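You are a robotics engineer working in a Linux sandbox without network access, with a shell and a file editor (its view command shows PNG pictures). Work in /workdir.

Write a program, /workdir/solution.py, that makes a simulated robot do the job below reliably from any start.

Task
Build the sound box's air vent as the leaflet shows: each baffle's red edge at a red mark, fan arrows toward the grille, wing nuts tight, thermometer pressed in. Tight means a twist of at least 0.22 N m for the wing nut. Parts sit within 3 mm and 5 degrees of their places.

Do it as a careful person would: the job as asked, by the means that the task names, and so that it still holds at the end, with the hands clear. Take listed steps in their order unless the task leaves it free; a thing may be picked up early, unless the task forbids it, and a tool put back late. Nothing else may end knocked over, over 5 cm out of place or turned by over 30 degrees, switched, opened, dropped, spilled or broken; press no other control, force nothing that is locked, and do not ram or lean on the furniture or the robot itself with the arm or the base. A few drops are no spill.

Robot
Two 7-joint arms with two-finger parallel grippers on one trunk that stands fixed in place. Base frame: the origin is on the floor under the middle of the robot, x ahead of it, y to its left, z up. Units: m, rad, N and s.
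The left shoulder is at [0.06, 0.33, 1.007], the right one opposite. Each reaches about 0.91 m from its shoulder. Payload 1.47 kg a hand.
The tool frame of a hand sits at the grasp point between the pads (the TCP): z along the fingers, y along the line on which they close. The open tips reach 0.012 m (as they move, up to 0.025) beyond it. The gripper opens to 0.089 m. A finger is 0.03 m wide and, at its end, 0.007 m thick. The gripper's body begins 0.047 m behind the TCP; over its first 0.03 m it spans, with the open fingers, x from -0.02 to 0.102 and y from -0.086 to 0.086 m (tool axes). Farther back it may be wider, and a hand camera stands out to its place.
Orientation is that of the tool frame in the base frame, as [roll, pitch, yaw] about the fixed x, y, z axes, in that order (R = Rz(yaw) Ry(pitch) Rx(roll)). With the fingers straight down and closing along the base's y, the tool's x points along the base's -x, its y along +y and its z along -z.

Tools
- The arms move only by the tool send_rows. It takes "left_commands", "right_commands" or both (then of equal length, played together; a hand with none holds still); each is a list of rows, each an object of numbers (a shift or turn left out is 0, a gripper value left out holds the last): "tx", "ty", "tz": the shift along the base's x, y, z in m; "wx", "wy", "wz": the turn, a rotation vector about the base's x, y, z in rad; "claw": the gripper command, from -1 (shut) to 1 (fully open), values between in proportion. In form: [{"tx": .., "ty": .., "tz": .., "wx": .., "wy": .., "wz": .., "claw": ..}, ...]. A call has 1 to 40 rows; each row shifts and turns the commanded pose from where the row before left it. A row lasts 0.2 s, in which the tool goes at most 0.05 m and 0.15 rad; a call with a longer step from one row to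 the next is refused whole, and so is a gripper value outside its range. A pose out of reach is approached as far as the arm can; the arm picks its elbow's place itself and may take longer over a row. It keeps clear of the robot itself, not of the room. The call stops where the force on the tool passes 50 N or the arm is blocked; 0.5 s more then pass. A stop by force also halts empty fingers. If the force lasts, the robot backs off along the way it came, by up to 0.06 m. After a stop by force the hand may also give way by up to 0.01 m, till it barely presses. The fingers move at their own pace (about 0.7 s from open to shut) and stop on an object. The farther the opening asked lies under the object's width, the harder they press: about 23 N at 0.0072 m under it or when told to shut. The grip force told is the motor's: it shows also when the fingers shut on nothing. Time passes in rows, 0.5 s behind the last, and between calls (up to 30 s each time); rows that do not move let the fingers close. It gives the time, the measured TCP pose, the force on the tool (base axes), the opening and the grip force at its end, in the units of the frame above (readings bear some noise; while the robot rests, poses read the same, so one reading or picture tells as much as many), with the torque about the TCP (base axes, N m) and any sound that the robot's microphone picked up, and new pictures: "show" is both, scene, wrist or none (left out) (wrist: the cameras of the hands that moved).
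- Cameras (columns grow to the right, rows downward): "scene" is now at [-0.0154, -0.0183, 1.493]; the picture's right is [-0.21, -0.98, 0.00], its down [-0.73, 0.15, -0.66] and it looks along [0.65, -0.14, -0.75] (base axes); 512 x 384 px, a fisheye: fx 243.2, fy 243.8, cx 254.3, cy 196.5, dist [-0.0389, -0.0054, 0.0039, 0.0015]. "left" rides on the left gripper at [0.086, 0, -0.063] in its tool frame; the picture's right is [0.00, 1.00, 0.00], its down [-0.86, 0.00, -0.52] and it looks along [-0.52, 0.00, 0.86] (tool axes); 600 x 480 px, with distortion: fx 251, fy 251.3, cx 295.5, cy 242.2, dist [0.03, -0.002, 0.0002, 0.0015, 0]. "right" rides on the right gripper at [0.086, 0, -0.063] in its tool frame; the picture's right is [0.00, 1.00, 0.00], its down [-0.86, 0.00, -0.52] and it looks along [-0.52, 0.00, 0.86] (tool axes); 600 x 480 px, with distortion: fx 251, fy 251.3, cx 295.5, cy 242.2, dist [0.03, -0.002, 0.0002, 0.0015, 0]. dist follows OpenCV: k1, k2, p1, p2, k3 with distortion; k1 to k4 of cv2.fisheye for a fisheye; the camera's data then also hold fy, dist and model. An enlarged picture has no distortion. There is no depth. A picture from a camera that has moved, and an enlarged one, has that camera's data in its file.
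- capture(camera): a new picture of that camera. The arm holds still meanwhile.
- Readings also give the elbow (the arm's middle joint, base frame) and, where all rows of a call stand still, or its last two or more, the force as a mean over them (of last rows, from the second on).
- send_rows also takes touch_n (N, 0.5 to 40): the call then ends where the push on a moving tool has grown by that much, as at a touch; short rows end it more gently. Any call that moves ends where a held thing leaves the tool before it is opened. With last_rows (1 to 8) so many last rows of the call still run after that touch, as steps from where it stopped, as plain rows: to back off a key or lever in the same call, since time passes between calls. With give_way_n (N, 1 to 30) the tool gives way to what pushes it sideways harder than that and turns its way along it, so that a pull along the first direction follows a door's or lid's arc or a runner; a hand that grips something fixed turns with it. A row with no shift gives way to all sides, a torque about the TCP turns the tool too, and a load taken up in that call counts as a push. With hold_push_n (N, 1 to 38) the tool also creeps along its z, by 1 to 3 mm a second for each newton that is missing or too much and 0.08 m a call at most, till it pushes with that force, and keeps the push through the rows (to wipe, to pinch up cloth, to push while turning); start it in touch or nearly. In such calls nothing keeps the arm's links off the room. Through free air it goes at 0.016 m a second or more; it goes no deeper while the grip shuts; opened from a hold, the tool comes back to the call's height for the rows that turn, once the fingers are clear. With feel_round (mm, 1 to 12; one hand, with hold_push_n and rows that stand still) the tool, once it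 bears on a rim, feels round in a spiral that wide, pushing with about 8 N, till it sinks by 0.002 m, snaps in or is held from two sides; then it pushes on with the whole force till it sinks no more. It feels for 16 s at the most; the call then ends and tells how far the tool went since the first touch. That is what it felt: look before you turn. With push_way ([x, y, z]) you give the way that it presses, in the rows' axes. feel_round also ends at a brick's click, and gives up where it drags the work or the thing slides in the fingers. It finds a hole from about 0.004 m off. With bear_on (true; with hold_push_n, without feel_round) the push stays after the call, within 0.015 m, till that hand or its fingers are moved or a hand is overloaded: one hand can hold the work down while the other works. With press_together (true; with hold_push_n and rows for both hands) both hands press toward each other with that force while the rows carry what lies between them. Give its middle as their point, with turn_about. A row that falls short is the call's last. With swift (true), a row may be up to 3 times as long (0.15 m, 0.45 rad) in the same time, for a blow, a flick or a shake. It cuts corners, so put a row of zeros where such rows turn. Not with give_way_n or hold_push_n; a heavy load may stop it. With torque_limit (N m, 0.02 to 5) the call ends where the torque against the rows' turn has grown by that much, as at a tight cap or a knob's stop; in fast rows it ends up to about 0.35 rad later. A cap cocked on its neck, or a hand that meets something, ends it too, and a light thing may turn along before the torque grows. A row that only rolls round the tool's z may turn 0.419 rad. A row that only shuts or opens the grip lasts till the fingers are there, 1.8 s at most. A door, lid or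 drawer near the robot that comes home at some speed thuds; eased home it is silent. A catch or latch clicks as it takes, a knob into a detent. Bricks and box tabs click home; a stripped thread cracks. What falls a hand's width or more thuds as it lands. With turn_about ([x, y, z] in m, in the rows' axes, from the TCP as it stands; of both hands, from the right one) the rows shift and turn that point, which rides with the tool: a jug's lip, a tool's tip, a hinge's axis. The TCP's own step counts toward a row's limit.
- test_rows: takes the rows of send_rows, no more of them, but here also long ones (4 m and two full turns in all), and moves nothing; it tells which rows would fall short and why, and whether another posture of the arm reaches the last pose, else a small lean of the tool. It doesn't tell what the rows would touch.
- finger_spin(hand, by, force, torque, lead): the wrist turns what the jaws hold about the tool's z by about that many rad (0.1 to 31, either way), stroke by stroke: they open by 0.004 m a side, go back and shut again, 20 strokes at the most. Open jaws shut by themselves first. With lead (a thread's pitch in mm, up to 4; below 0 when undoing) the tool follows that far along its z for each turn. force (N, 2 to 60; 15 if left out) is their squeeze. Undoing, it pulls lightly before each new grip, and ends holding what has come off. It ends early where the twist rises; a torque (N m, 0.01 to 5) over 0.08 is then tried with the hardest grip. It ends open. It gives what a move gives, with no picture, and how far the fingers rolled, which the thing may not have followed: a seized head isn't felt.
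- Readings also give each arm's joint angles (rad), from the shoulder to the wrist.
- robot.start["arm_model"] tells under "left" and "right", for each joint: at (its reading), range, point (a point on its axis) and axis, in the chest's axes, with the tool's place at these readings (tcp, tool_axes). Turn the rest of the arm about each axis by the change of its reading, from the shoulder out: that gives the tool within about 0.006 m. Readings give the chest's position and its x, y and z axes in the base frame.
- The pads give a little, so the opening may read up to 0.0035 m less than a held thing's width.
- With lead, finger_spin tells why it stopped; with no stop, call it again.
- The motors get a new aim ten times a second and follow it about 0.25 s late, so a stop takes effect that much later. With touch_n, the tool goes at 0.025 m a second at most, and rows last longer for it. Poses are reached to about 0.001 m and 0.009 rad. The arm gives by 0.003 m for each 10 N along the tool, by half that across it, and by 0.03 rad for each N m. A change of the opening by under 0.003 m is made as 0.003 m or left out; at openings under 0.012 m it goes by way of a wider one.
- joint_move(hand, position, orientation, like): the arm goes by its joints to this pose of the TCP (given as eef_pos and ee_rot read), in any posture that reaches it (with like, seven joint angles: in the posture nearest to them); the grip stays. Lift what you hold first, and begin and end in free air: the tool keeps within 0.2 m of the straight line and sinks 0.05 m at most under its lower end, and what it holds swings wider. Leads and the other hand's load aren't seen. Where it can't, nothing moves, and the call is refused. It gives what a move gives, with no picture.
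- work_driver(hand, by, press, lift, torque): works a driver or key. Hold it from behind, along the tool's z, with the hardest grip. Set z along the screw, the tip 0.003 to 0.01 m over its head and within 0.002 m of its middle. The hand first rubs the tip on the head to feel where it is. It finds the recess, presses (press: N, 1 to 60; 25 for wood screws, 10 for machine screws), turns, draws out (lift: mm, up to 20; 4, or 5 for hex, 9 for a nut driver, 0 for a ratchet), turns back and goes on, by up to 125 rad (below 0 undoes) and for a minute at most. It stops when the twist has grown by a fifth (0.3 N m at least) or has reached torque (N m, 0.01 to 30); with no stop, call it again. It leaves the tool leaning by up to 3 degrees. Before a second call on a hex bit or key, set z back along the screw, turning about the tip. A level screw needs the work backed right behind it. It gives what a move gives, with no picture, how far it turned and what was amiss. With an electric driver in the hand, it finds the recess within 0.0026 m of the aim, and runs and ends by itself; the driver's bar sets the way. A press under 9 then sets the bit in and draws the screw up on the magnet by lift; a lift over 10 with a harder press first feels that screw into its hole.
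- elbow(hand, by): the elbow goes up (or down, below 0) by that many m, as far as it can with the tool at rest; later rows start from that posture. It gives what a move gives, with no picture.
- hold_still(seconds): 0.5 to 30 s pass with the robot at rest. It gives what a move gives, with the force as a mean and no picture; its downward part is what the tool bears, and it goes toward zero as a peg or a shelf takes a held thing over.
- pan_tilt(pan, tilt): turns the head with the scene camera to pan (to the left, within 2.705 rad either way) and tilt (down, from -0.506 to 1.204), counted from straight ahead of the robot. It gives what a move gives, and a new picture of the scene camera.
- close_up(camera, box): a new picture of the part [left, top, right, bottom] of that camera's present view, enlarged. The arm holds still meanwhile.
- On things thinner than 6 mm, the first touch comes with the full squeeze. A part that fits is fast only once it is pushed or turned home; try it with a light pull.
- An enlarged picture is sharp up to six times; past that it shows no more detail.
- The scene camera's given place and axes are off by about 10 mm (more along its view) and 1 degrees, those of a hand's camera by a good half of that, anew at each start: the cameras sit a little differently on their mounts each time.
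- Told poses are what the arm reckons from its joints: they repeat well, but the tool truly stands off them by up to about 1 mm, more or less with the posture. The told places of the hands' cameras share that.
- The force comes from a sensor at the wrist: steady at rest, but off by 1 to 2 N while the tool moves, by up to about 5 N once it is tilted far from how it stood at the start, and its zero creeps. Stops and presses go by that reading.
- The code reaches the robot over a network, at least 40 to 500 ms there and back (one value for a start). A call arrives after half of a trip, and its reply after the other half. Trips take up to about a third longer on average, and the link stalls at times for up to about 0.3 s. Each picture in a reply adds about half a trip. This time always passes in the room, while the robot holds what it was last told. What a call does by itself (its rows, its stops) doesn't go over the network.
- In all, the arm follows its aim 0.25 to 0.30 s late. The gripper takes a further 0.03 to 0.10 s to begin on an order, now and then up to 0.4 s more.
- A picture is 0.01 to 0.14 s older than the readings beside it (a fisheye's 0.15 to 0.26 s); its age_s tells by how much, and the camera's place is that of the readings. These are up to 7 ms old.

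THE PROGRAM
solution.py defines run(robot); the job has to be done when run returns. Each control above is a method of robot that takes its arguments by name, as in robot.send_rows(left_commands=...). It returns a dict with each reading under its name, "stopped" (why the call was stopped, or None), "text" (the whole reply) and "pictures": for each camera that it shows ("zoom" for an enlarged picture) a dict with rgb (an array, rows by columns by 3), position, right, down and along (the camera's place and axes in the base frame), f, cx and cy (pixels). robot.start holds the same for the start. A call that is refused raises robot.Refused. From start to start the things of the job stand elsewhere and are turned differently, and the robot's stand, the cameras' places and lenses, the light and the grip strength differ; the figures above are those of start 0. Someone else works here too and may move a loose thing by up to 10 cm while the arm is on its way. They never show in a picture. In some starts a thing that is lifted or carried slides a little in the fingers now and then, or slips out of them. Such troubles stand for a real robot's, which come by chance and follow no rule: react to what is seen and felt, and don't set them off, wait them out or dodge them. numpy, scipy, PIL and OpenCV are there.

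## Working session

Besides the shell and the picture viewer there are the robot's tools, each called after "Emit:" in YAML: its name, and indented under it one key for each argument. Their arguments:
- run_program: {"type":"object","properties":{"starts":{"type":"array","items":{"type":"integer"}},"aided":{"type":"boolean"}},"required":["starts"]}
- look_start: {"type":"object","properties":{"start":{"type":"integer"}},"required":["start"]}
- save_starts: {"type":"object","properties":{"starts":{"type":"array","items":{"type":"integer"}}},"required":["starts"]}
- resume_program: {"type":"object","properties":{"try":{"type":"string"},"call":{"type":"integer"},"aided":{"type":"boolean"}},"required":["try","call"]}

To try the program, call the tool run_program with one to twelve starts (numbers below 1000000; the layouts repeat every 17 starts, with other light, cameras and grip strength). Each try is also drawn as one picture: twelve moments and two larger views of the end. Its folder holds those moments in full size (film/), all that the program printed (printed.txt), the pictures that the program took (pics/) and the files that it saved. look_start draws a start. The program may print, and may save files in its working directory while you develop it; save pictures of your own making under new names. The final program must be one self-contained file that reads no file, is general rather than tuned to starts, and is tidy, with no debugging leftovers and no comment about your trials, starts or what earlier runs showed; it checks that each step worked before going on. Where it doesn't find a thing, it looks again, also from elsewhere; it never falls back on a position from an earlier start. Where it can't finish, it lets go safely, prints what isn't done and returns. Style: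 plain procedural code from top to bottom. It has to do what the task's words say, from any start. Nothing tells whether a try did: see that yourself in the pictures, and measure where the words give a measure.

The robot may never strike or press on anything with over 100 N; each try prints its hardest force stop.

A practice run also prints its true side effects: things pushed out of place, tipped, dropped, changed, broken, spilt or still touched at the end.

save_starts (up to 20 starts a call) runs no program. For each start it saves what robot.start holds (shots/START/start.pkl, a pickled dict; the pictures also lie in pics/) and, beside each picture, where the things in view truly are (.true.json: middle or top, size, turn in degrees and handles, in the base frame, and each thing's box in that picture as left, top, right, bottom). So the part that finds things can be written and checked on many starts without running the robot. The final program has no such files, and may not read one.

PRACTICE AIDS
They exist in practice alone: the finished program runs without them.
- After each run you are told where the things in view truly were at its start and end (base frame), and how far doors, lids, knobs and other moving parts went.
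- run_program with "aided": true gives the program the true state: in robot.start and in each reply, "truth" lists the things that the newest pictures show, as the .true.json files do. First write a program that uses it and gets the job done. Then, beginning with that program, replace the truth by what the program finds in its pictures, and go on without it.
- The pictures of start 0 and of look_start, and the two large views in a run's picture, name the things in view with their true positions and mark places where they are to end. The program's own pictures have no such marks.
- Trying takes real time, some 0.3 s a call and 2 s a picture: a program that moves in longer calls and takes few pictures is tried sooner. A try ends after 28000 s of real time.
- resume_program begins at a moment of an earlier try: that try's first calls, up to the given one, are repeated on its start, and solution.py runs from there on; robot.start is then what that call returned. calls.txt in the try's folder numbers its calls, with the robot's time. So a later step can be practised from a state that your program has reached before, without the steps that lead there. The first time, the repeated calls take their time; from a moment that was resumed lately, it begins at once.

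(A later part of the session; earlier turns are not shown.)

```bash
cd /workdir && wc -l dev/*.py && ls runs | tail -30
```

```text
   438 dev/p1_arm.py
   220 dev/p2_shapes.py
    90 dev/p3_see.py
   183 dev/p4_edges.py
   223 dev/p5_colours.py
   176 dev/p6_find.py
   210 dev/p7_grasp.py
   241 dev/p8_handle.py
   245 dev/p9_job.py
    21 dev/x1.py
    44 dev/x2.py
    28 dev/x3.py
    28 dev/x4.py
    37 dev/x5.py
    63 dev/x_base.py
    59 dev/x_log.py
    24 dev/x_nut.py
     5 dev/x_resume.py
  2335 total
018_start34
018_start39
018_start43
018_start47
018_start48
018_start49
019_start39
020_start43
021_start2
022_start2
023_start2
024_start2
025_start2
026_start2
027_start2
028_start2
029_start51
029_start53
029_start55
029_start56
029_start57
029_start59
029_start60
029_start63
029_start65
029_start67
030_start1
030_start13
030_start4
030_start5
```

```bash
cd /workdir && cat dev/p1_arm.py dev/p2_shapes.py
```

```text
"""Builds the sound box's air vent as its leaflet shows."""
import itertools

import cv2
import numpy as np
from scipy.optimize import least_squares
from scipy.spatial.transform import Rotation

MM = 0.001
TABLE = 0.73
UP = np.array([0.0, 0.0, 1.0])
HANDS = ("right", "left")
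OTHER = {"left": "right", "right": "left"}
SIDE = {"left": 1.0, "right": -1.0}
ROW = ("tx", "ty", "tz", "wx", "wy", "wz")
STILL = {"tx": 0.0}

NOW = {}      # the robot and its newest readings
AIM = {}      # hand -> the pose it was last told to take
LENS = {}     # camera -> a whole picture of it, for its focal length and size
MOUNT = {}    # camera -> its pose on what carries it
PLACE = {}    # thing -> its pose in the base frame
BUILT = {}    # part that is in its place -> its pose in the duct's frame
HELD = {}     # hand -> (thing, its pose in the tool frame)
DOUBT = {}    # part whose pose is not sure -> the point at which it was last known
FAILED = []   # the tool poses of grasps that ended in trouble


class Trouble(Exception):
    """A step did not work."""


# ---------------------------------------------------------------- poses

def unit(v):
    v = np.asarray(v, float)
    return v / np.maximum(np.linalg.norm(v, axis=-1, keepdims=True), 1e-12)


def shift(x=0.0, y=0.0, z=0.0):
    """Pure shifts as 4x4 poses; arrays give stacks of poses."""
    p = np.stack(np.broadcast_arrays(x, y, z), -1)
    T = np.tile(np.eye(4), p.shape[:-1] + (1, 1))
    T[..., :3, 3] = p
    return T


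def turn(axis, degrees):
    """Pure turns about "x", "y" or "z" as 4x4 poses."""
    a = np.radians(degrees)
    i, j = {"x": (1, 2), "y": (2, 0), "z": (0, 1)}[axis]
    T = np.tile(np.eye(4), np.shape(a) + (1, 1))
    T[..., i, i] = T[..., j, j] = np.cos(a)
    T[..., j, i] = np.sin(a)
    T[..., i, j] = -np.sin(a)
    return T


def inverse(T):
    out = np.zeros_like(T)
    out[..., :3, :3] = np.swapaxes(T[..., :3, :3], -1, -2)
    out[..., :3, 3:] = -out[..., :3, :3] @ T[..., :3, 3:]
    out[..., 3, 3] = 1.0
    return out


def carry(T, points):
    """Points (n, 3) taken through one pose or a stack of poses."""
    return points @ np.swapaxes(T[..., :3, :3], -1, -2) + T[..., None, :3, 3]


def combine(*stacks):
    """All products of one pose out of each stack."""
    out = np.eye(4)[None]
    for stack in stacks:
        out = (out[:, None] @ np.reshape(stack, (1, -1, 4, 4))).reshape(-1, 4, 4)
    return out


def nudge(T, step):
    """T shifted by step[:3] and turned about its own origin by the rotation vector step[3:]."""
    step = np.asarray(step, float)
    out = np.tile(T, step.shape[:-1] + (1, 1))
    out[..., :3, :3] = Rotation.from_rotvec(step[..., 3:]).as_matrix() @ T[:3, :3]
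    out[..., :3, 3] += step[..., :3]
    return out


def between(A, B):
    """The step that nudges A onto B."""
    return np.r_[B[:3, 3] - A[:3, 3], Rotation.from_matrix(B[:3, :3] @ A[:3, :3].T).as_rotvec()]


def apart(A, B, lever=0.05):
    """How far two poses differ, with their turn counted at the end of a lever."""
    step = between(A, B)
    return np.linalg.norm(step[:3]) + lever * np.linalg.norm(step[3:])


def heading(v):
    return np.degrees(np.arctan2(v[1], v[0]))


# ---------------------------------------------------------------- the robot's calls

def call(control, **arguments):
    reply = getattr(NOW["robot"], control)(**arguments)
    NOW.update(reply)
    for hand, (name, grip) in HELD.items():
        PLACE[name] = tool(hand) @ grip
    return reply


def tool(hand):
    T = shift(*NOW[hand + "_eef_pos"])
    T[:3, :3] = Rotation.from_euler("xyz", NOW[hand + "_ee_rot"]).as_matrix()
    return T


def joints(hand):
    return np.array(NOW[hand + "_joint angles"], float)


def opening(hand):
    return NOW[hand + "_grip_width"]


def force(hand):
    return np.array(NOW[hand + "_contact_force"], float)


def rest():
    call("hold_still", seconds=0.5)


def send(hand, rows, **options):
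    """Plays rows and keeps track of the commanded pose. Tells whether nothing stopped the hand."""
    stopped = call("send_rows", **{hand + "_commands": rows}, **options)["stopped"]
    for row in rows:
        AIM[hand] = nudge(AIM[hand], [row.get(key, 0.0) for key in ROW])
    if stopped or "hold_push_n" in options or "give_way_n" in options:
        AIM[hand] = tool(hand)
    if hand in HELD and "left the tool" in str(stopped):
        raise Trouble("the %s slipped out of the fingers" % kind(HELD[hand][0]))
    return not stopped


def rows_for(step, stride=0.03, sweep=0.12):
    count = int(max(1, np.ceil(np.linalg.norm(step[:3]) / stride), np.ceil(np.linalg.norm(step[3:]) / sweep)))
    count = min(count, 38)
    return [dict(zip(ROW, (np.asarray(step) / count).tolist()))] * count


def glide(hand, goal, stride=0.03, **options):
    """Goes straight to a pose. Tells whether nothing stopped the hand."""
    return send(hand, rows_for(between(AIM[hand], goal), stride) + [STILL], **options)


def jaws(hand, width):
    send(hand, [{"claw": float(np.clip(width / 0.0444 - 1.0, -1.0, 1.0))}])


# ---------------------------------------------------------------- the arms' kinematics

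UPPER_ARM = np.array([0.0525, 0.0, 0.293])
FOREARM = np.array([-0.0775, 0.0, 0.3425])
WRIST_TO_TOOL = np.array([-0.076, 0.0, 0.2468])
JOINT_LOW = np.array([-3.054, -2.024, -3.054, -0.052, -3.054, -1.658, -3.054])
JOINT_HIGH = np.array([3.054, 2.059, 3.054, 3.159, 3.054, 3.106, 3.054])
STRETCH = 0.646


def shoulder(hand):
    return np.array([0.06, 0.33 * SIDE[hand], 1.007])


def joint_signs(hand):
    return np.where(np.arange(7) % 2 == 0, -SIDE[hand], 1.0)


def forward(hand, q):
    """The tool's poses for postures (n, 7), and balls (centres, radii) that cover the arm."""
    q = np.degrees(np.atleast_2d(q) * joint_signs(hand)).T
    upper = shift(*shoulder(hand)) @ turn("z", q[0]) @ turn("y", q[1]) @ turn("z", q[2])
    fore = upper @ shift(*UPPER_ARM) @ turn("y", q[3])
    wrist = fore @ shift(*FOREARM) @ turn("z", q[4]) @ turn("y", q[5])
    T = wrist @ shift(*WRIST_TO_TOOL) @ turn("z", q[6] + 180.0)
    centres = np.concatenate([
        carry(upper, np.array([[0, 0, 0], [0, 0, 0.17], UPPER_ARM])),
        carry(fore, np.array([[-0.07, 0, 0.08], [-0.0775, 0, 0.16], [-0.0775, 0, 0.25], FOREARM])),
        carry(wrist, np.array([[-0.07, 0, 0.01], [-0.076, 0, 0.06]]))], 1)
    return T, centres, np.array([0.125, 0.07, 0.085, 0.06, 0.055, 0.06, 0.07, 0.055, 0.048])


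def stretch_needed(hand, T):
    """The least distance from shoulder to wrist with which tool poses can be taken."""
    axis = T[..., :3, 2]
    line = T[..., :3, 3] - WRIST_TO_TOOL[2] * axis - shoulder(hand)
    along = np.sum(line * axis, -1)
    across = np.linalg.norm(line - along[..., None] * axis, axis=-1)
    return np.hypot(along, across + WRIST_TO_TOOL[0])


def postures(hand, T):
    """All postures that give a tool pose, found for a fine series of last joint angles."""
    q7 = np.radians(np.arange(-168.0, 168.1, 2.0))
    wrist = T @ turn("z", -180.0 - np.degrees(q7)) @ shift(*-WRIST_TO_TOOL)
    line = wrist[:, :3, 3] - shoulder(hand)
    span = np.linalg.norm(line, axis=1)
    a, b = np.linalg.norm(UPPER_ARM), np.linalg.norm(FOREARM)
    straight = np.arctan2(UPPER_ARM[0], UPPER_ARM[2]) - np.arctan2(FOREARM[0], FOREARM[2])
    q4 = straight + np.arccos(np.clip((span ** 2 - a * a - b * b) / (2 * a * b), -1, 1))
    unbend = turn("y", -np.degrees(q4))[:, :3, :3]
    local = unit(unbend @ UPPER_ARM + FOREARM)
    line = unit(line)
    hinge = wrist[:, :3, 1]
    lean = np.sum(hinge * line, 1)
    first = unit(hinge - lean[:, None] * line)
    share = -local[:, 2] * lean / np.sqrt(np.maximum(1 - lean ** 2, 1e-9))
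    left_over = local[:, 0] ** 2 - share ** 2
    found = []
    for branch, flip in itertools.product((1, -1), (1, -1)):
        z = (local[:, 2:] * line + share[:, None] * first
             + branch * np.sqrt(np.maximum(left_over, 0))[:, None] * np.cross(line, first))
        x = (line - local[:, 2:] * z) / local[:, :1]
        fore = np.stack([x, np.cross(z, x), z], 2)
        U = fore @ unbend
        W = np.swapaxes(fore, 1, 2) @ wrist[:, :3, :3]
        q = np.stack([np.arctan2(flip * U[:, 1, 2], flip * U[:, 0, 2]), flip * np.arccos(np.clip(U[:, 2, 2], -1, 1)),
                      np.arctan2(flip * U[:, 2, 1], -flip * U[:, 2, 0]), q4, np.arctan2(-W[:, 0, 1], W[:, 1, 1]),
                      np.arctan2(-W[:, 2, 0], W[:, 2, 2]), q7], 1) * joint_signs(hand)
        fine = (left_over > 0) & (span < STRETCH) & (span > 0.2) & (np.abs(q[:, 0]) < 2.0)
        found.append(q[fine & np.all((q > JOINT_LOW + 0.1) & (q < JOINT_HIGH - 0.1), 1)])
    return np.concatenate(found)


def strain(q):
    """How awkward postures are: twisted, or near the ends of the joints."""
    room = np.minimum(q - JOINT_LOW, JOINT_HIGH - q)
    return (0.5 * q[..., 2] ** 2 + 0.12 * q[..., 4] ** 2 + 4.0 * np.sum(np.maximum(0.5 - room, 0) ** 2, -1)
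            + 2.0 * np.maximum(-0.8 - q[..., 5], 0))


def posture_for(hand, poses, near=None):
    """The easiest posture for the first pose from which the others are near, and its strain; else None."""
    q = postures(hand, poses[0])
    cost = strain(q)
    if near is not None:
        cost = cost + 0.1 * np.abs(q - near).sum(1)
    for T in poses[1:]:
        onward = postures(hand, T)
        if not len(q) or not len(onward):
            return None
        jump = np.abs(q[:, None] - onward[None]).max(2)
        cost = cost + np.where(jump < 0.9, jump + strain(onward), np.inf).min(1) / (len(poses) - 1)
    order = np.argsort(cost)[:12]
    order = order[np.isfinite(cost[order])]
    if not len(order):
        return None
    _, centres, radii = forward(hand, q[order])
    order = order[clearance(centres, radii) > 0.01]
    return (q[order[0]], cost[order[0]]) if len(order) else None


# ---------------------------------------------------------------- keeping clear

ROOMY = 0.05    # wider gaps count as this one


def fingertip(width):
    """How far the fingers reach beyond the TCP at an opening."""
    return np.sqrt(0.05 ** 2 - (width / 2 - 0.0105) ** 2) - 0.025


def hand_balls(width):
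    """Balls (centres, radii) in the tool frame that cover fingers, gripper and camera."""
    half, tip = width / 2 / MM, fingertip(width) / MM
    balls = [(94, 0, -79, 19), (70, 0, -98, 9), (50, 0, -111, 9), (-42, 0, -100, 27),
             (0, 0, -135, 44), (0, 0, -170, 50)]
    for s in (1, -1):
        balls += [(x, s * (half + 3.5), tip - z, 3.5) for x in (-11.5, -4, 4, 11.5) for z in (3.5, 11, 19, 27, 35)]
        balls += [(x, s * (half + 7), tip - z, 6) for x in (-4, 4) for z in (16, 28)]
        balls += [(x, s * (half + 9), tip - 44, 8) for x in (-7, 7)]
        balls += [(0, s * (half + 22), tip - 60, 13), (0, s * (0.75 * half + 41), -44 - 0.5 * half, 12)]
        balls += [(0, s * y, z, r) for y, z, r in ((10, -45, 15), (11, -66, 24), (32, -66, 24), (22, -100, 32))]
    balls = np.array(balls) * MM
    return balls[:, :3], balls[:, 3]


def clearance(centres, radii, skip=()):
    """For each set of balls (k, n, 3): the least gap to the table and to the things on it."""
    gap = np.full(len(centres), ROOMY) if "table" in skip else (centres[..., 2] - radii).min(1) - TABLE
    carried = [name for name, _ in HELD.values()]
    for name, T in PLACE.items():
        if name not in skip and name not in carried:
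            gap = np.minimum(gap, gap_to(name, T, centres, radii))
    return gap


def gap_to(name, T, centres, radii):
    solids, hull = shape(name)["solids"], carry(T, shape(name)["hull"])
    radii = np.broadcast_to(radii, centres.shape[:2])
    near = np.ones(radii.shape, bool)
    for k, (low, high) in enumerate(zip(hull.min(0), hull.max(0))):
        near &= np.abs(centres[..., k] - (low + high) / 2) < radii + (high - low) / 2 + ROOMY
    gap = np.full(radii.shape, ROOMY)
    local = ((centres[near] - T[:3, 3]) @ T[:3, :3]).T[:, None]
    over = np.maximum(solids[:, 0].T[..., None] - local, local - solids[:, 1].T[..., None])
    gap[near] = (np.sqrt(np.sum(np.maximum(over, 0) ** 2, 0)) + np.minimum(over.max(0), 0)).min(0) - radii[near]
    return gap.min(1)


def hand_and_load(hand):
    points, sizes = hand_balls(opening(hand))
    if hand in HELD:
        name, grip = HELD[hand]
        load = carry(grip, shape(name)["hull"])
        points, sizes = np.r_[points, load], np.r_[sizes, np.full(len(load), 2 * MM)]
    return points, sizes


def arm_balls(hand, q):
    """Balls that cover arm, hand and load in each of the postures."""
    (T, centres, radii), (points, sizes) = forward(hand, q), hand_and_load(hand)
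    return np.concatenate([centres, carry(T, points)], 1), np.r_[radii, sizes]


def arms_gap(hand, q, other_q):
    centres, radii = arm_balls(hand, q)
    others, sizes = arm_balls(OTHER[hand], other_q)
    return np.array([(np.linalg.norm(c[:, None] - others[0], axis=2) - radii[:, None] - sizes).min() for c in centres])


def freedom(hand, way):
    """What share of the wanted room the arm has on a way through postures. Near its ends less is wanted."""
    q = np.concatenate([np.linspace(a, b, int(np.abs(b - a).max() / 0.06) + 8) for a, b in zip(way, way[1:])])
    gap = np.minimum(clearance(*arm_balls(hand, q)), arms_gap(hand, q, joints(OTHER[hand])))
    tcp = forward(hand, q)[0][:, :3, 3]
    for share in (1.0, 0.7, 0.5, 0.3):
        wanted = [gap[k] - 0.25 * abs(gap[k]) + 0.1 * share ** 2 * np.linalg.norm(tcp - tcp[k], axis=1) for k in (0, -1)]
        if np.all(gap >= np.minimum(np.min(wanted, 0), 0.025 * share)):
            return share
    return 0.0


def joint_move(hand, end):
    """Moves the arm by its joints. Tells whether the robot took the order."""
    T = forward(hand, end)[0][0]
    try:
        reply = call("joint_move", hand=hand, position=T[:3, 3].tolist(), like=end.tolist(),
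                     orientation=Rotation.from_matrix(T[:3, :3]).as_euler("xyz").tolist())
    except NOW["robot"].Refused:
        return False
    if reply["stopped"]:
        rest()
        AIM[hand] = tool(hand)
        raise Trouble("the %s arm was stopped: %s" % (hand, reply["stopped"]))
    AIM[hand] = T
    return True


def swing(hand, end):
    """Follows the straight way in the joints, in pieces that bow only a little."""
    start = joints(hand)
    line = forward(hand, np.linspace(start, end, 13))[0][:, :3, 3]
    bow = line - np.linspace(line[0], line[-1], 13)
    if np.linalg.norm(bow, axis=1).max() > 0.1 or bow[:, 2].min() < -0.03 or not joint_move(hand, end):
        if np.abs(end - start).max() < 0.1:
            raise Trouble("the %s arm found no way" % hand)
        swing(hand, (start + end) / 2)
        swing(hand, end)


def drawn_back(hand, q, height):
    """A posture like q with the tool higher up and, where need be, nearer to the shoulder."""
    T = forward(hand, q)[0][0]
    inward = unit((shoulder(hand) - T[:3, 3]) * [1, 1, 0])
    for back in (0.0, 0.02, 0.05, 0.1, 0.15):
        options = postures(hand, shift(*(height * UP + back * inward)) @ T)
        if len(options):
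            return options[np.argmin(np.abs(options - q).sum(1))]
    return q


def draw_clear(hand):
    """Lifts a load straight up, or draws an empty hand straight back, till it has room."""
    way, room = (UP, 0.04) if hand in HELD else (-AIM[hand][:3, 2], 0.015)
    lengths = np.arange(0.0, 0.13, 0.01)
    poses = shift(*np.outer(way, lengths)) @ AIM[hand]
    points, sizes = hand_and_load(hand)
    worth = np.minimum(clearance(carry(poses, points), sizes), room) - 0.05 * lengths
    best = np.argmax(worth - (stretch_needed(hand, poses) > STRETCH - 0.01))
    if best:
        glide(hand, poses[best], 0.015)


def ways_between(hand, start, end):
    """Ways from one posture to another, the plainest first."""
    for rises in sorted(itertools.product((0, 0.06, 0.14, 0.25), repeat=2), key=sum):
        yield [start] + [drawn_back(hand, q, rise) for q, rise in zip((start, end), rises) if rise] + [end]
    chance = np.random.default_rng(int(NOW["time"]))
    for rises in chance.uniform(0.02, 0.25, (60, 3)):
        middle = np.clip(chance.normal((start + end) / 2, 0.3), JOINT_LOW + 0.2, JOINT_HIGH - 0.2)
        yield [start] + [drawn_back(hand, q, rise) for q, rise in zip((start, middle, end), rises)] + [end]


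def travel(hand, end):
    """Takes the arm to a posture through free air."""
    if np.abs(joints(hand) - end).max() < 0.01:
        return
    draw_clear(hand)
    best, most = None, 0.0
    for way in ways_between(hand, joints(hand), end):
        share = freedom(hand, way)
        if share > most:
            best, most = way, share
        if most == 1.0:
            break
    if not best:
        raise Trouble("no free way for the %s arm" % hand)
    for q in best[1:]:
        swing(hand, q)
    rest()


def pointing_down(yaw):
    """The tool pointing down, with its camera on the side that yaw names."""
    return turn("z", yaw) @ turn("x", 180.0)


def park(hand):
    """Takes the arm to its own side, out of the way, with its camera looking toward the middle of the table."""
    q = postures(hand, shift(0.30, 0.60 * SIDE[hand], 1.06) @ pointing_down(115.0 * SIDE[hand]) @ turn("y", -20.0))
    travel(hand, q[np.argmin(strain(q))])
    if hand not in HELD and opening(hand) < 0.085:
        jaws(hand, 0.089)


# ---------------------------------------------------------------- the things' shapes, in mm

SLOTS = {"filter": -136, "fan": 108, "grille": 149}
RED_MARKS = ((-88, 1), (8, 1), (-40, -1), (56, -1))    # place along the duct and wall, in the leaflet's order
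STUDS = (-187, 187)
THERMOMETER_HOLE = 80
PLATES = {"baffle": (18, 47), "filter": (14, 47), "grille": (6, 47), "fan": (25, 46)}    # thickness, half side
SHAPES = {}


def kind(name):
    return name.rstrip(" 0123456789")


def shape(name):
    """Solids, upright rods, edges (point, tangent, two normals) and patches (point, normal, area, colour)."""
    if kind(name) not in SHAPES:
        parts = {"solids": [], "screens": [], "rods": [], "edges": [], "patches": []}
        draw(kind(name), parts)
        made = {"solids": np.array(parts["solids"], float) * MM,
                "screens": np.array(parts["screens"], float).reshape(-1, 2, 3) * MM,
                "rods": np.array(parts["rods"], float).reshape(-1, 3) * MM,
                "edges": np.array(parts["edges"], float) * ([MM] * 3 + [1] * 9),
                "patches": np.array(parts["patches"], float) * ([MM] * 3 + [1] * 3 + [MM * MM, 1])}
        made["hull"] = np.concatenate([box_outline(low, high) for low, high in made["solids"]])
        made["middle"] = (made["hull"].min(0) + made["hull"].max(0)) / 2
        made["radius"] = np.linalg.norm(made["hull"] - made["middle"], axis=1).max()
        SHAPES[kind(name)] = made
    return SHAPES[kind(name)]


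def box_outline(low, high):
    return np.array(list(itertools.product(*[np.linspace(a, b, int((b - a) / 0.04) + 2) for a, b in zip(low, high)])))


def spread(low, high, pitch):
    count = max(1, int(round((high - low) / pitch)))
    return low + (np.arange(count) + 0.5) * (high - low) / count


def add_line(parts, a, b, normal, other=None, pitch=4.0, trim=0.5):
    a, b = np.array(a, float), np.array(b, float)
    for s in spread(trim, np.linalg.norm(b - a) - trim, pitch):
        parts["edges"].append(np.r_[a + s * unit(b - a), unit(b - a), normal, normal if other is None else other])


def add_ring(parts, x, z, radius, facing, rim, count=16):
    for a in spread(0, 2 * np.pi, 2 * np.pi / count):
        out, face = np.array([np.cos(a), np.sin(a), 0]), facing * UP
        parts["edges"].append(np.r_[[x, 0, z] + radius * out, np.cross(UP, out), face, out if rim else face])


def add_patch(parts, low, high, normal, colour, pitch=8.0):
    grid = list(itertools.product(*[spread(min(a, b), max(a, b), pitch) for a, b in zip(low, high)]))
    area = np.prod([abs(b - a) for a, b in zip(low, high) if a != b]) / len(grid)
    parts["patches"] += [np.r_[p, normal, area, list(COLOURS).index(colour)] for p in grid]


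def add_box(parts, low, high, colour=None, trim=3.0, pitch=4.0, solid=True):
    """A box that hides what is behind it; with a colour, its faces count too."""
    ends, axes = np.array([low, high], float), np.eye(3)
    parts["screens"].append(ends)
    if solid:
        parts["solids"].append(ends)
    for i, j, k in ((0, 1, 2), (1, 2, 0), (2, 0, 1)):
        length = ends[1, k] - ends[0, k]
        for s, t in itertools.product((0, 1), (0, 1)):
            a = ends[0].copy()
            a[i], a[j] = ends[s, i], ends[t, j]
            if length > 3 * trim:
                add_line(parts, a, a + length * axes[k], (2 * s - 1) * axes[i], (2 * t - 1) * axes[j], pitch, trim)
        for s in (0, 1) if colour else ():
            face = ends.copy()
            face[:, k] = ends[s, k]
            add_patch(parts, face[0], face[1], (2 * s - 1) * axes[k], colour, 2.5 * pitch)


def add_plate(parts, thick, half, colour, corner=3.0):
    """The rim of a square plate with round corners; x is its normal."""
    t, (X, Y, Z) = thick / 2, np.eye(3)
    parts["screens"] += [[[-t, -a, -b], [t, a, b]] for a, b in ((half, half - corner), (half - corner, half))]
    for out, along in ((Y, Z), (Z, -Y), (-Y, -Z), (-Z, Y)):
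        a, b = half * (out - along), half * (out + along)
        add_patch(parts, a - t * X, b + t * X, out, colour, 4.0 + thick / 8)
        for s in (1, -1):
            add_line(parts, a + s * t * X, b + s * t * X, out, s * X, 3.0, corner + 1)
        for angle in spread(0, np.pi / 2, np.pi / 8):
            n = [np.cos(angle + d) * out + np.sin(angle + d) * along for d in (0, -np.pi / 16, np.pi / 16)]
            p = (half - corner) * (out + along) + corner * n[0]
            add_line(parts, p - t * X, p + t * X, 0.5 * n[1], 0.5 * n[2], (thick - 2) / 5, 1.0)


def add_frame(parts, x, half, window, colour, filling):
    """Both faces of a square frame."""
    X = np.eye(3)[0]
    for s, e in itertools.product((1, -1), (1, -1)):
        add_patch(parts, [s * x, -half, e * window], [s * x, half, e * half], s * X, colour)
        add_patch(parts, [s * x, e * window, -window], [s * x, e * half, window], s * X, colour)
        if filling:
            add_patch(parts, [s * x, 0, -window], [s * x, e * window, window], s * X, filling, 12.0)
            add_line(parts, [s * x, -window, e * window], [s * x, window, e * window], s * X)
            add_line(parts, [s * x, e * window, -window], [s * x, e * window, window], s * X)


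def add_rod(parts, low, high, radius, colour):
    parts["rods"].append([low, high, radius])
    parts["solids"].append([[-radius, -radius, low], [radius, radius, high]])
    for a, z in itertools.product(spread(0, 2 * np.pi, np.pi / 6), spread(low, high, 5.0)) if colour else ():
        out = np.array([np.cos(a), np.sin(a), 0])
        area = radius * np.pi / 6 * (high - low) / len(spread(low, high, 5.0))
        parts["patches"].append(np.r_[radius * out + z * UP, out, area, list(COLOURS).index(colour)])


def draw(what, parts):
    """The duct's x points to its outlet and its y to its near wall; a baffle's y to its red edge."""
    X, Y, Z = np.eye(3)
    if what == "duct":
        parts["solids"].append([[-197, -57, 0], [197, 57, 9]])
        for s in (1, -1):
            wall, bar = sorted((48 * s, 57 * s)), sorted((177 * s, 197 * s))
            blocks = [[[-197, wall[0], 0], [197, wall[1], 105]], [[bar[0], -48, 93], [bar[1], 48, 105]]]
            parts["screens"] += blocks
            parts["solids"] += blocks + [[[187 * s - 3, -3, 105], [187 * s + 3, 3, 120]],
                                         [[-150, 45 * s - 3, 9], [159, 45 * s + 3, 103]]]
            add_line(parts, [-197, 57 * s, 105], [197, 57 * s, 105], Z, pitch=6)
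            add_line(parts, [-177, 48 * s, 105], [177, 48 * s, 105], Z, pitch=8)
            add_line(parts, [197 * s, -57, 105], [197 * s, 57, 105], Z)
            add_line(parts, [177 * s, -48, 105], [177 * s, 48, 105], Z, pitch=6)
            for e in (1, -1):
                add_line(parts, [197 * e, 57 * s, 0], [197 * e, 57 * s, 105], 0.5 * e * X, 0.5 * s * Y, 6, 3)
            add_patch(parts, [-197, 57 * s, 0], [197, 57 * s, 105], s * Y, "wood", 18)
            add_patch(parts, [-197, 48 * s, 105], [197, 57 * s, 105], Z, "wood", 16)
            add_patch(parts, [177 * s, -48, 105], [197 * s, 48, 105], Z, "wood", 16)
        for x, s in RED_MARKS:
            add_patch(parts, [x - 10, 48 * s, 105], [x + 10, 57 * s, 105], Z, "red", 5)
            for e in (10, -10):
                add_line(parts, [x + e, 48 * s, 105], [x + e, 57 * s, 105], Z, pitch=1.2, trim=1)
    elif what in ("lid", "closed duct"):
        top = 9 if what == "lid" else 114
        add_box(parts, [-35, -9, top], [35, 9, top + 24], trim=99)
        add_box(parts, [-197, -57, 0], [197, 57, top], trim=999)
        add_patch(parts, [-197, -57, top], [197, 57, top], Z, "wood", 12)
        add_ring(parts, THERMOMETER_HOLE, top, 5.15, 1, False, 24)
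        for s in (1, -1):
            add_line(parts, [-197, 57 * s, top], [197, 57 * s, top], Z, pitch=5, trim=3)
            add_line(parts, [197 * s, -57, top], [197 * s, 57, top], Z, trim=3)
            if what == "lid":
                add_ring(parts, 187 * s, top, 3.65, 1, False)
            else:
                add_patch(parts, [-197, 57 * s, 0], [197, 57 * s, top], s * Y, "wood", 18)
    elif what == "stud":
        add_rod(parts, -5.5, -1, 3.0, "steel")
        add_ring(parts, 0, 0, 2.0, 1, False, 24)
    elif what == "baffle":
        parts["solids"] += [[[-3, -47, -47], [3, 47, 47]], [[-9, -39.5, -43], [9, 5.5, 43]]]
        add_plate(parts, 6, 47, "wood")
        parts["patches"] = [np.r_[p[:7], list(COLOURS).index("red")] if abs(p[2]) > 46.9 and 8.5 < p[1] < 43.8 else p
                            for p in parts["patches"]]
        parts["screens"].append([[-9, -39.5, -43], [9, 5.5, 43]])
        for s, e in itertools.product((1, -1), (1, -1)):
            add_patch(parts, [9 * s, -39.5, 0], [9 * s, 5.5, 43 * e], s * X, "black", 11)
            add_patch(parts, [3 * s, -39.5, 43 * e], [9 * s, 5.5, 43 * e], e * Z, "black")
            add_patch(parts, [3 * s, 8.5, 38 * e], [3 * s, 43.8, 47 * e], s * X, "red")
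            add_line(parts, [3 * s, 8.5, 38 * e], [3 * s, 38.5, 38 * e], s * X)
            y = 26.15 + 17.65 * s
            add_line(parts, [-3, y, 47 * e], [3, y, 47 * e], e * Z, pitch=0.8, trim=1)
    elif what in ("filter", "grille"):
        t = PLATES[what][0] / 2
        colour, filling = ("white", "blue") if what == "filter" else ("green", None)
        parts["solids"].append([[-t, -47, -47], [t, 47, 47]])
        add_plate(parts, 2 * t, 47, colour)
        add_frame(parts, t, 47, 38, colour, filling)
    elif what == "fan":
        parts["solids"].append([[-12.5, -46, -46], [12.5, 46, 46]])
        add_plate(parts, 25, 46, "black", 4.0)
        add_frame(parts, 12.5, 46, 30, "black", None)
    elif what == "wing nut":
        add_rod(parts, 0, 10, 6.5, "steel")
        parts["solids"] = [[[-7, -7, 0], [7, 7, 10]], [[-19, -1.5, 6], [19, 1.5, 18]]]
        parts["screens"] += [[[-a, -b, 0.5], [a, b, 9.5]] for a, b in ((5.5, 2.5), (4.3, 4.3), (2.5, 5.5))]
        for z, radius, facing in ((10, 6.0, 1), (0, 7.1, -1)):
            add_ring(parts, 0, z, radius, facing, True, 24)
            add_ring(parts, 0, z, 3.25, facing, False)
            for a in spread(0, 2 * np.pi, np.pi / 6):
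                x, y = 4.6 * np.cos(a), 4.6 * np.sin(a)
                add_patch(parts, [x - 1.3, y - 1.3, z], [x + 1.3, y + 1.3, z], facing * Z, "steel")
        for s, e in itertools.product((1, -1), (1.5, -1.5)):
            wing = np.array([[x * s, e, z] for x, z in ((6, 10.6), (12, 19), (17.3, 19), (19.3, 15.5), (18.7, 11), (7.5, 1.8))])
            for a, b in zip(wing, wing[1:]):
                out = s * unit(np.cross(b - a, Y))
                add_line(parts, a, b, out if out[2] > 0.5 else 0.5 * out, e * Y, 0.7 if out[2] > 0.9 else 1.5)
            add_patch(parts, [11 * s, 0, 19], [18 * s, e, 19], Z, "steel", 2.0)
            for x, z in ((7, 5), (9.5, 8), (12, 11)):
                add_patch(parts, [x * s, e, z], [(x + 5.5) * s, e, z + 6], unit(e * Y), "steel", 3.0)
    elif what == "thermometer":
        add_rod(parts, -6, 6, 21.0, "steel")
        add_rod(parts, -10, -6, 9.5, "black")
        add_rod(parts, -14, -10, 5.3, "black")
        add_rod(parts, -69, -18, 1.75, "steel")
        add_ring(parts, 0, 5.6, 20.8, 1, True, 40)
        add_ring(parts, 0, -5.6, 20.8, -1, True, 40)
        add_ring(parts, 0, -10, 9.4, -1, True, 16)
        add_ring(parts, 0, -18, 3.4, -1, True, 12)
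        parts["screens"] += [[[-a, -b, -5], [a, b, 5]] for a, b in ((20, 5), (17.5, 11), (14.6, 14.6), (11, 17.5), (5, 20))]
        for x, y, s in itertools.product(spread(-21, 21, 5), spread(-21, 21, 5), (1, -1)):
            colour = "black" if s < 0 and np.hypot(x, y) < 9.5 else "steel"
            if np.hypot(x, y) < 20.5:
                add_patch(parts, [x - 2.6, y - 2.6, 6 * s], [x + 2.6, y + 2.6, 6 * s], s * Z, colour)
    elif what == "rack":
        add_box(parts, [-100, -60, 0], [100, 60, 22], "brown", 5)
    elif what == "nut holder":
        add_box(parts, [-90, -30, 0], [90, 30, 60], "brown", 5)
    elif what == "leaflet":
        add_box(parts, [-210, -148, -20], [210, 148, 0], trim=999)
        add_patch(parts, [-210, -148, 0], [210, 148, 0], Z, "white", 16)
        for s in (1, -1):
            add_line(parts, [-210, 148 * s, 0], [210, 148 * s, 0], Z, pitch=12)
            add_line(parts, [210 * s, -148, 0], [210 * s, 148, 0], Z, pitch=12)
```

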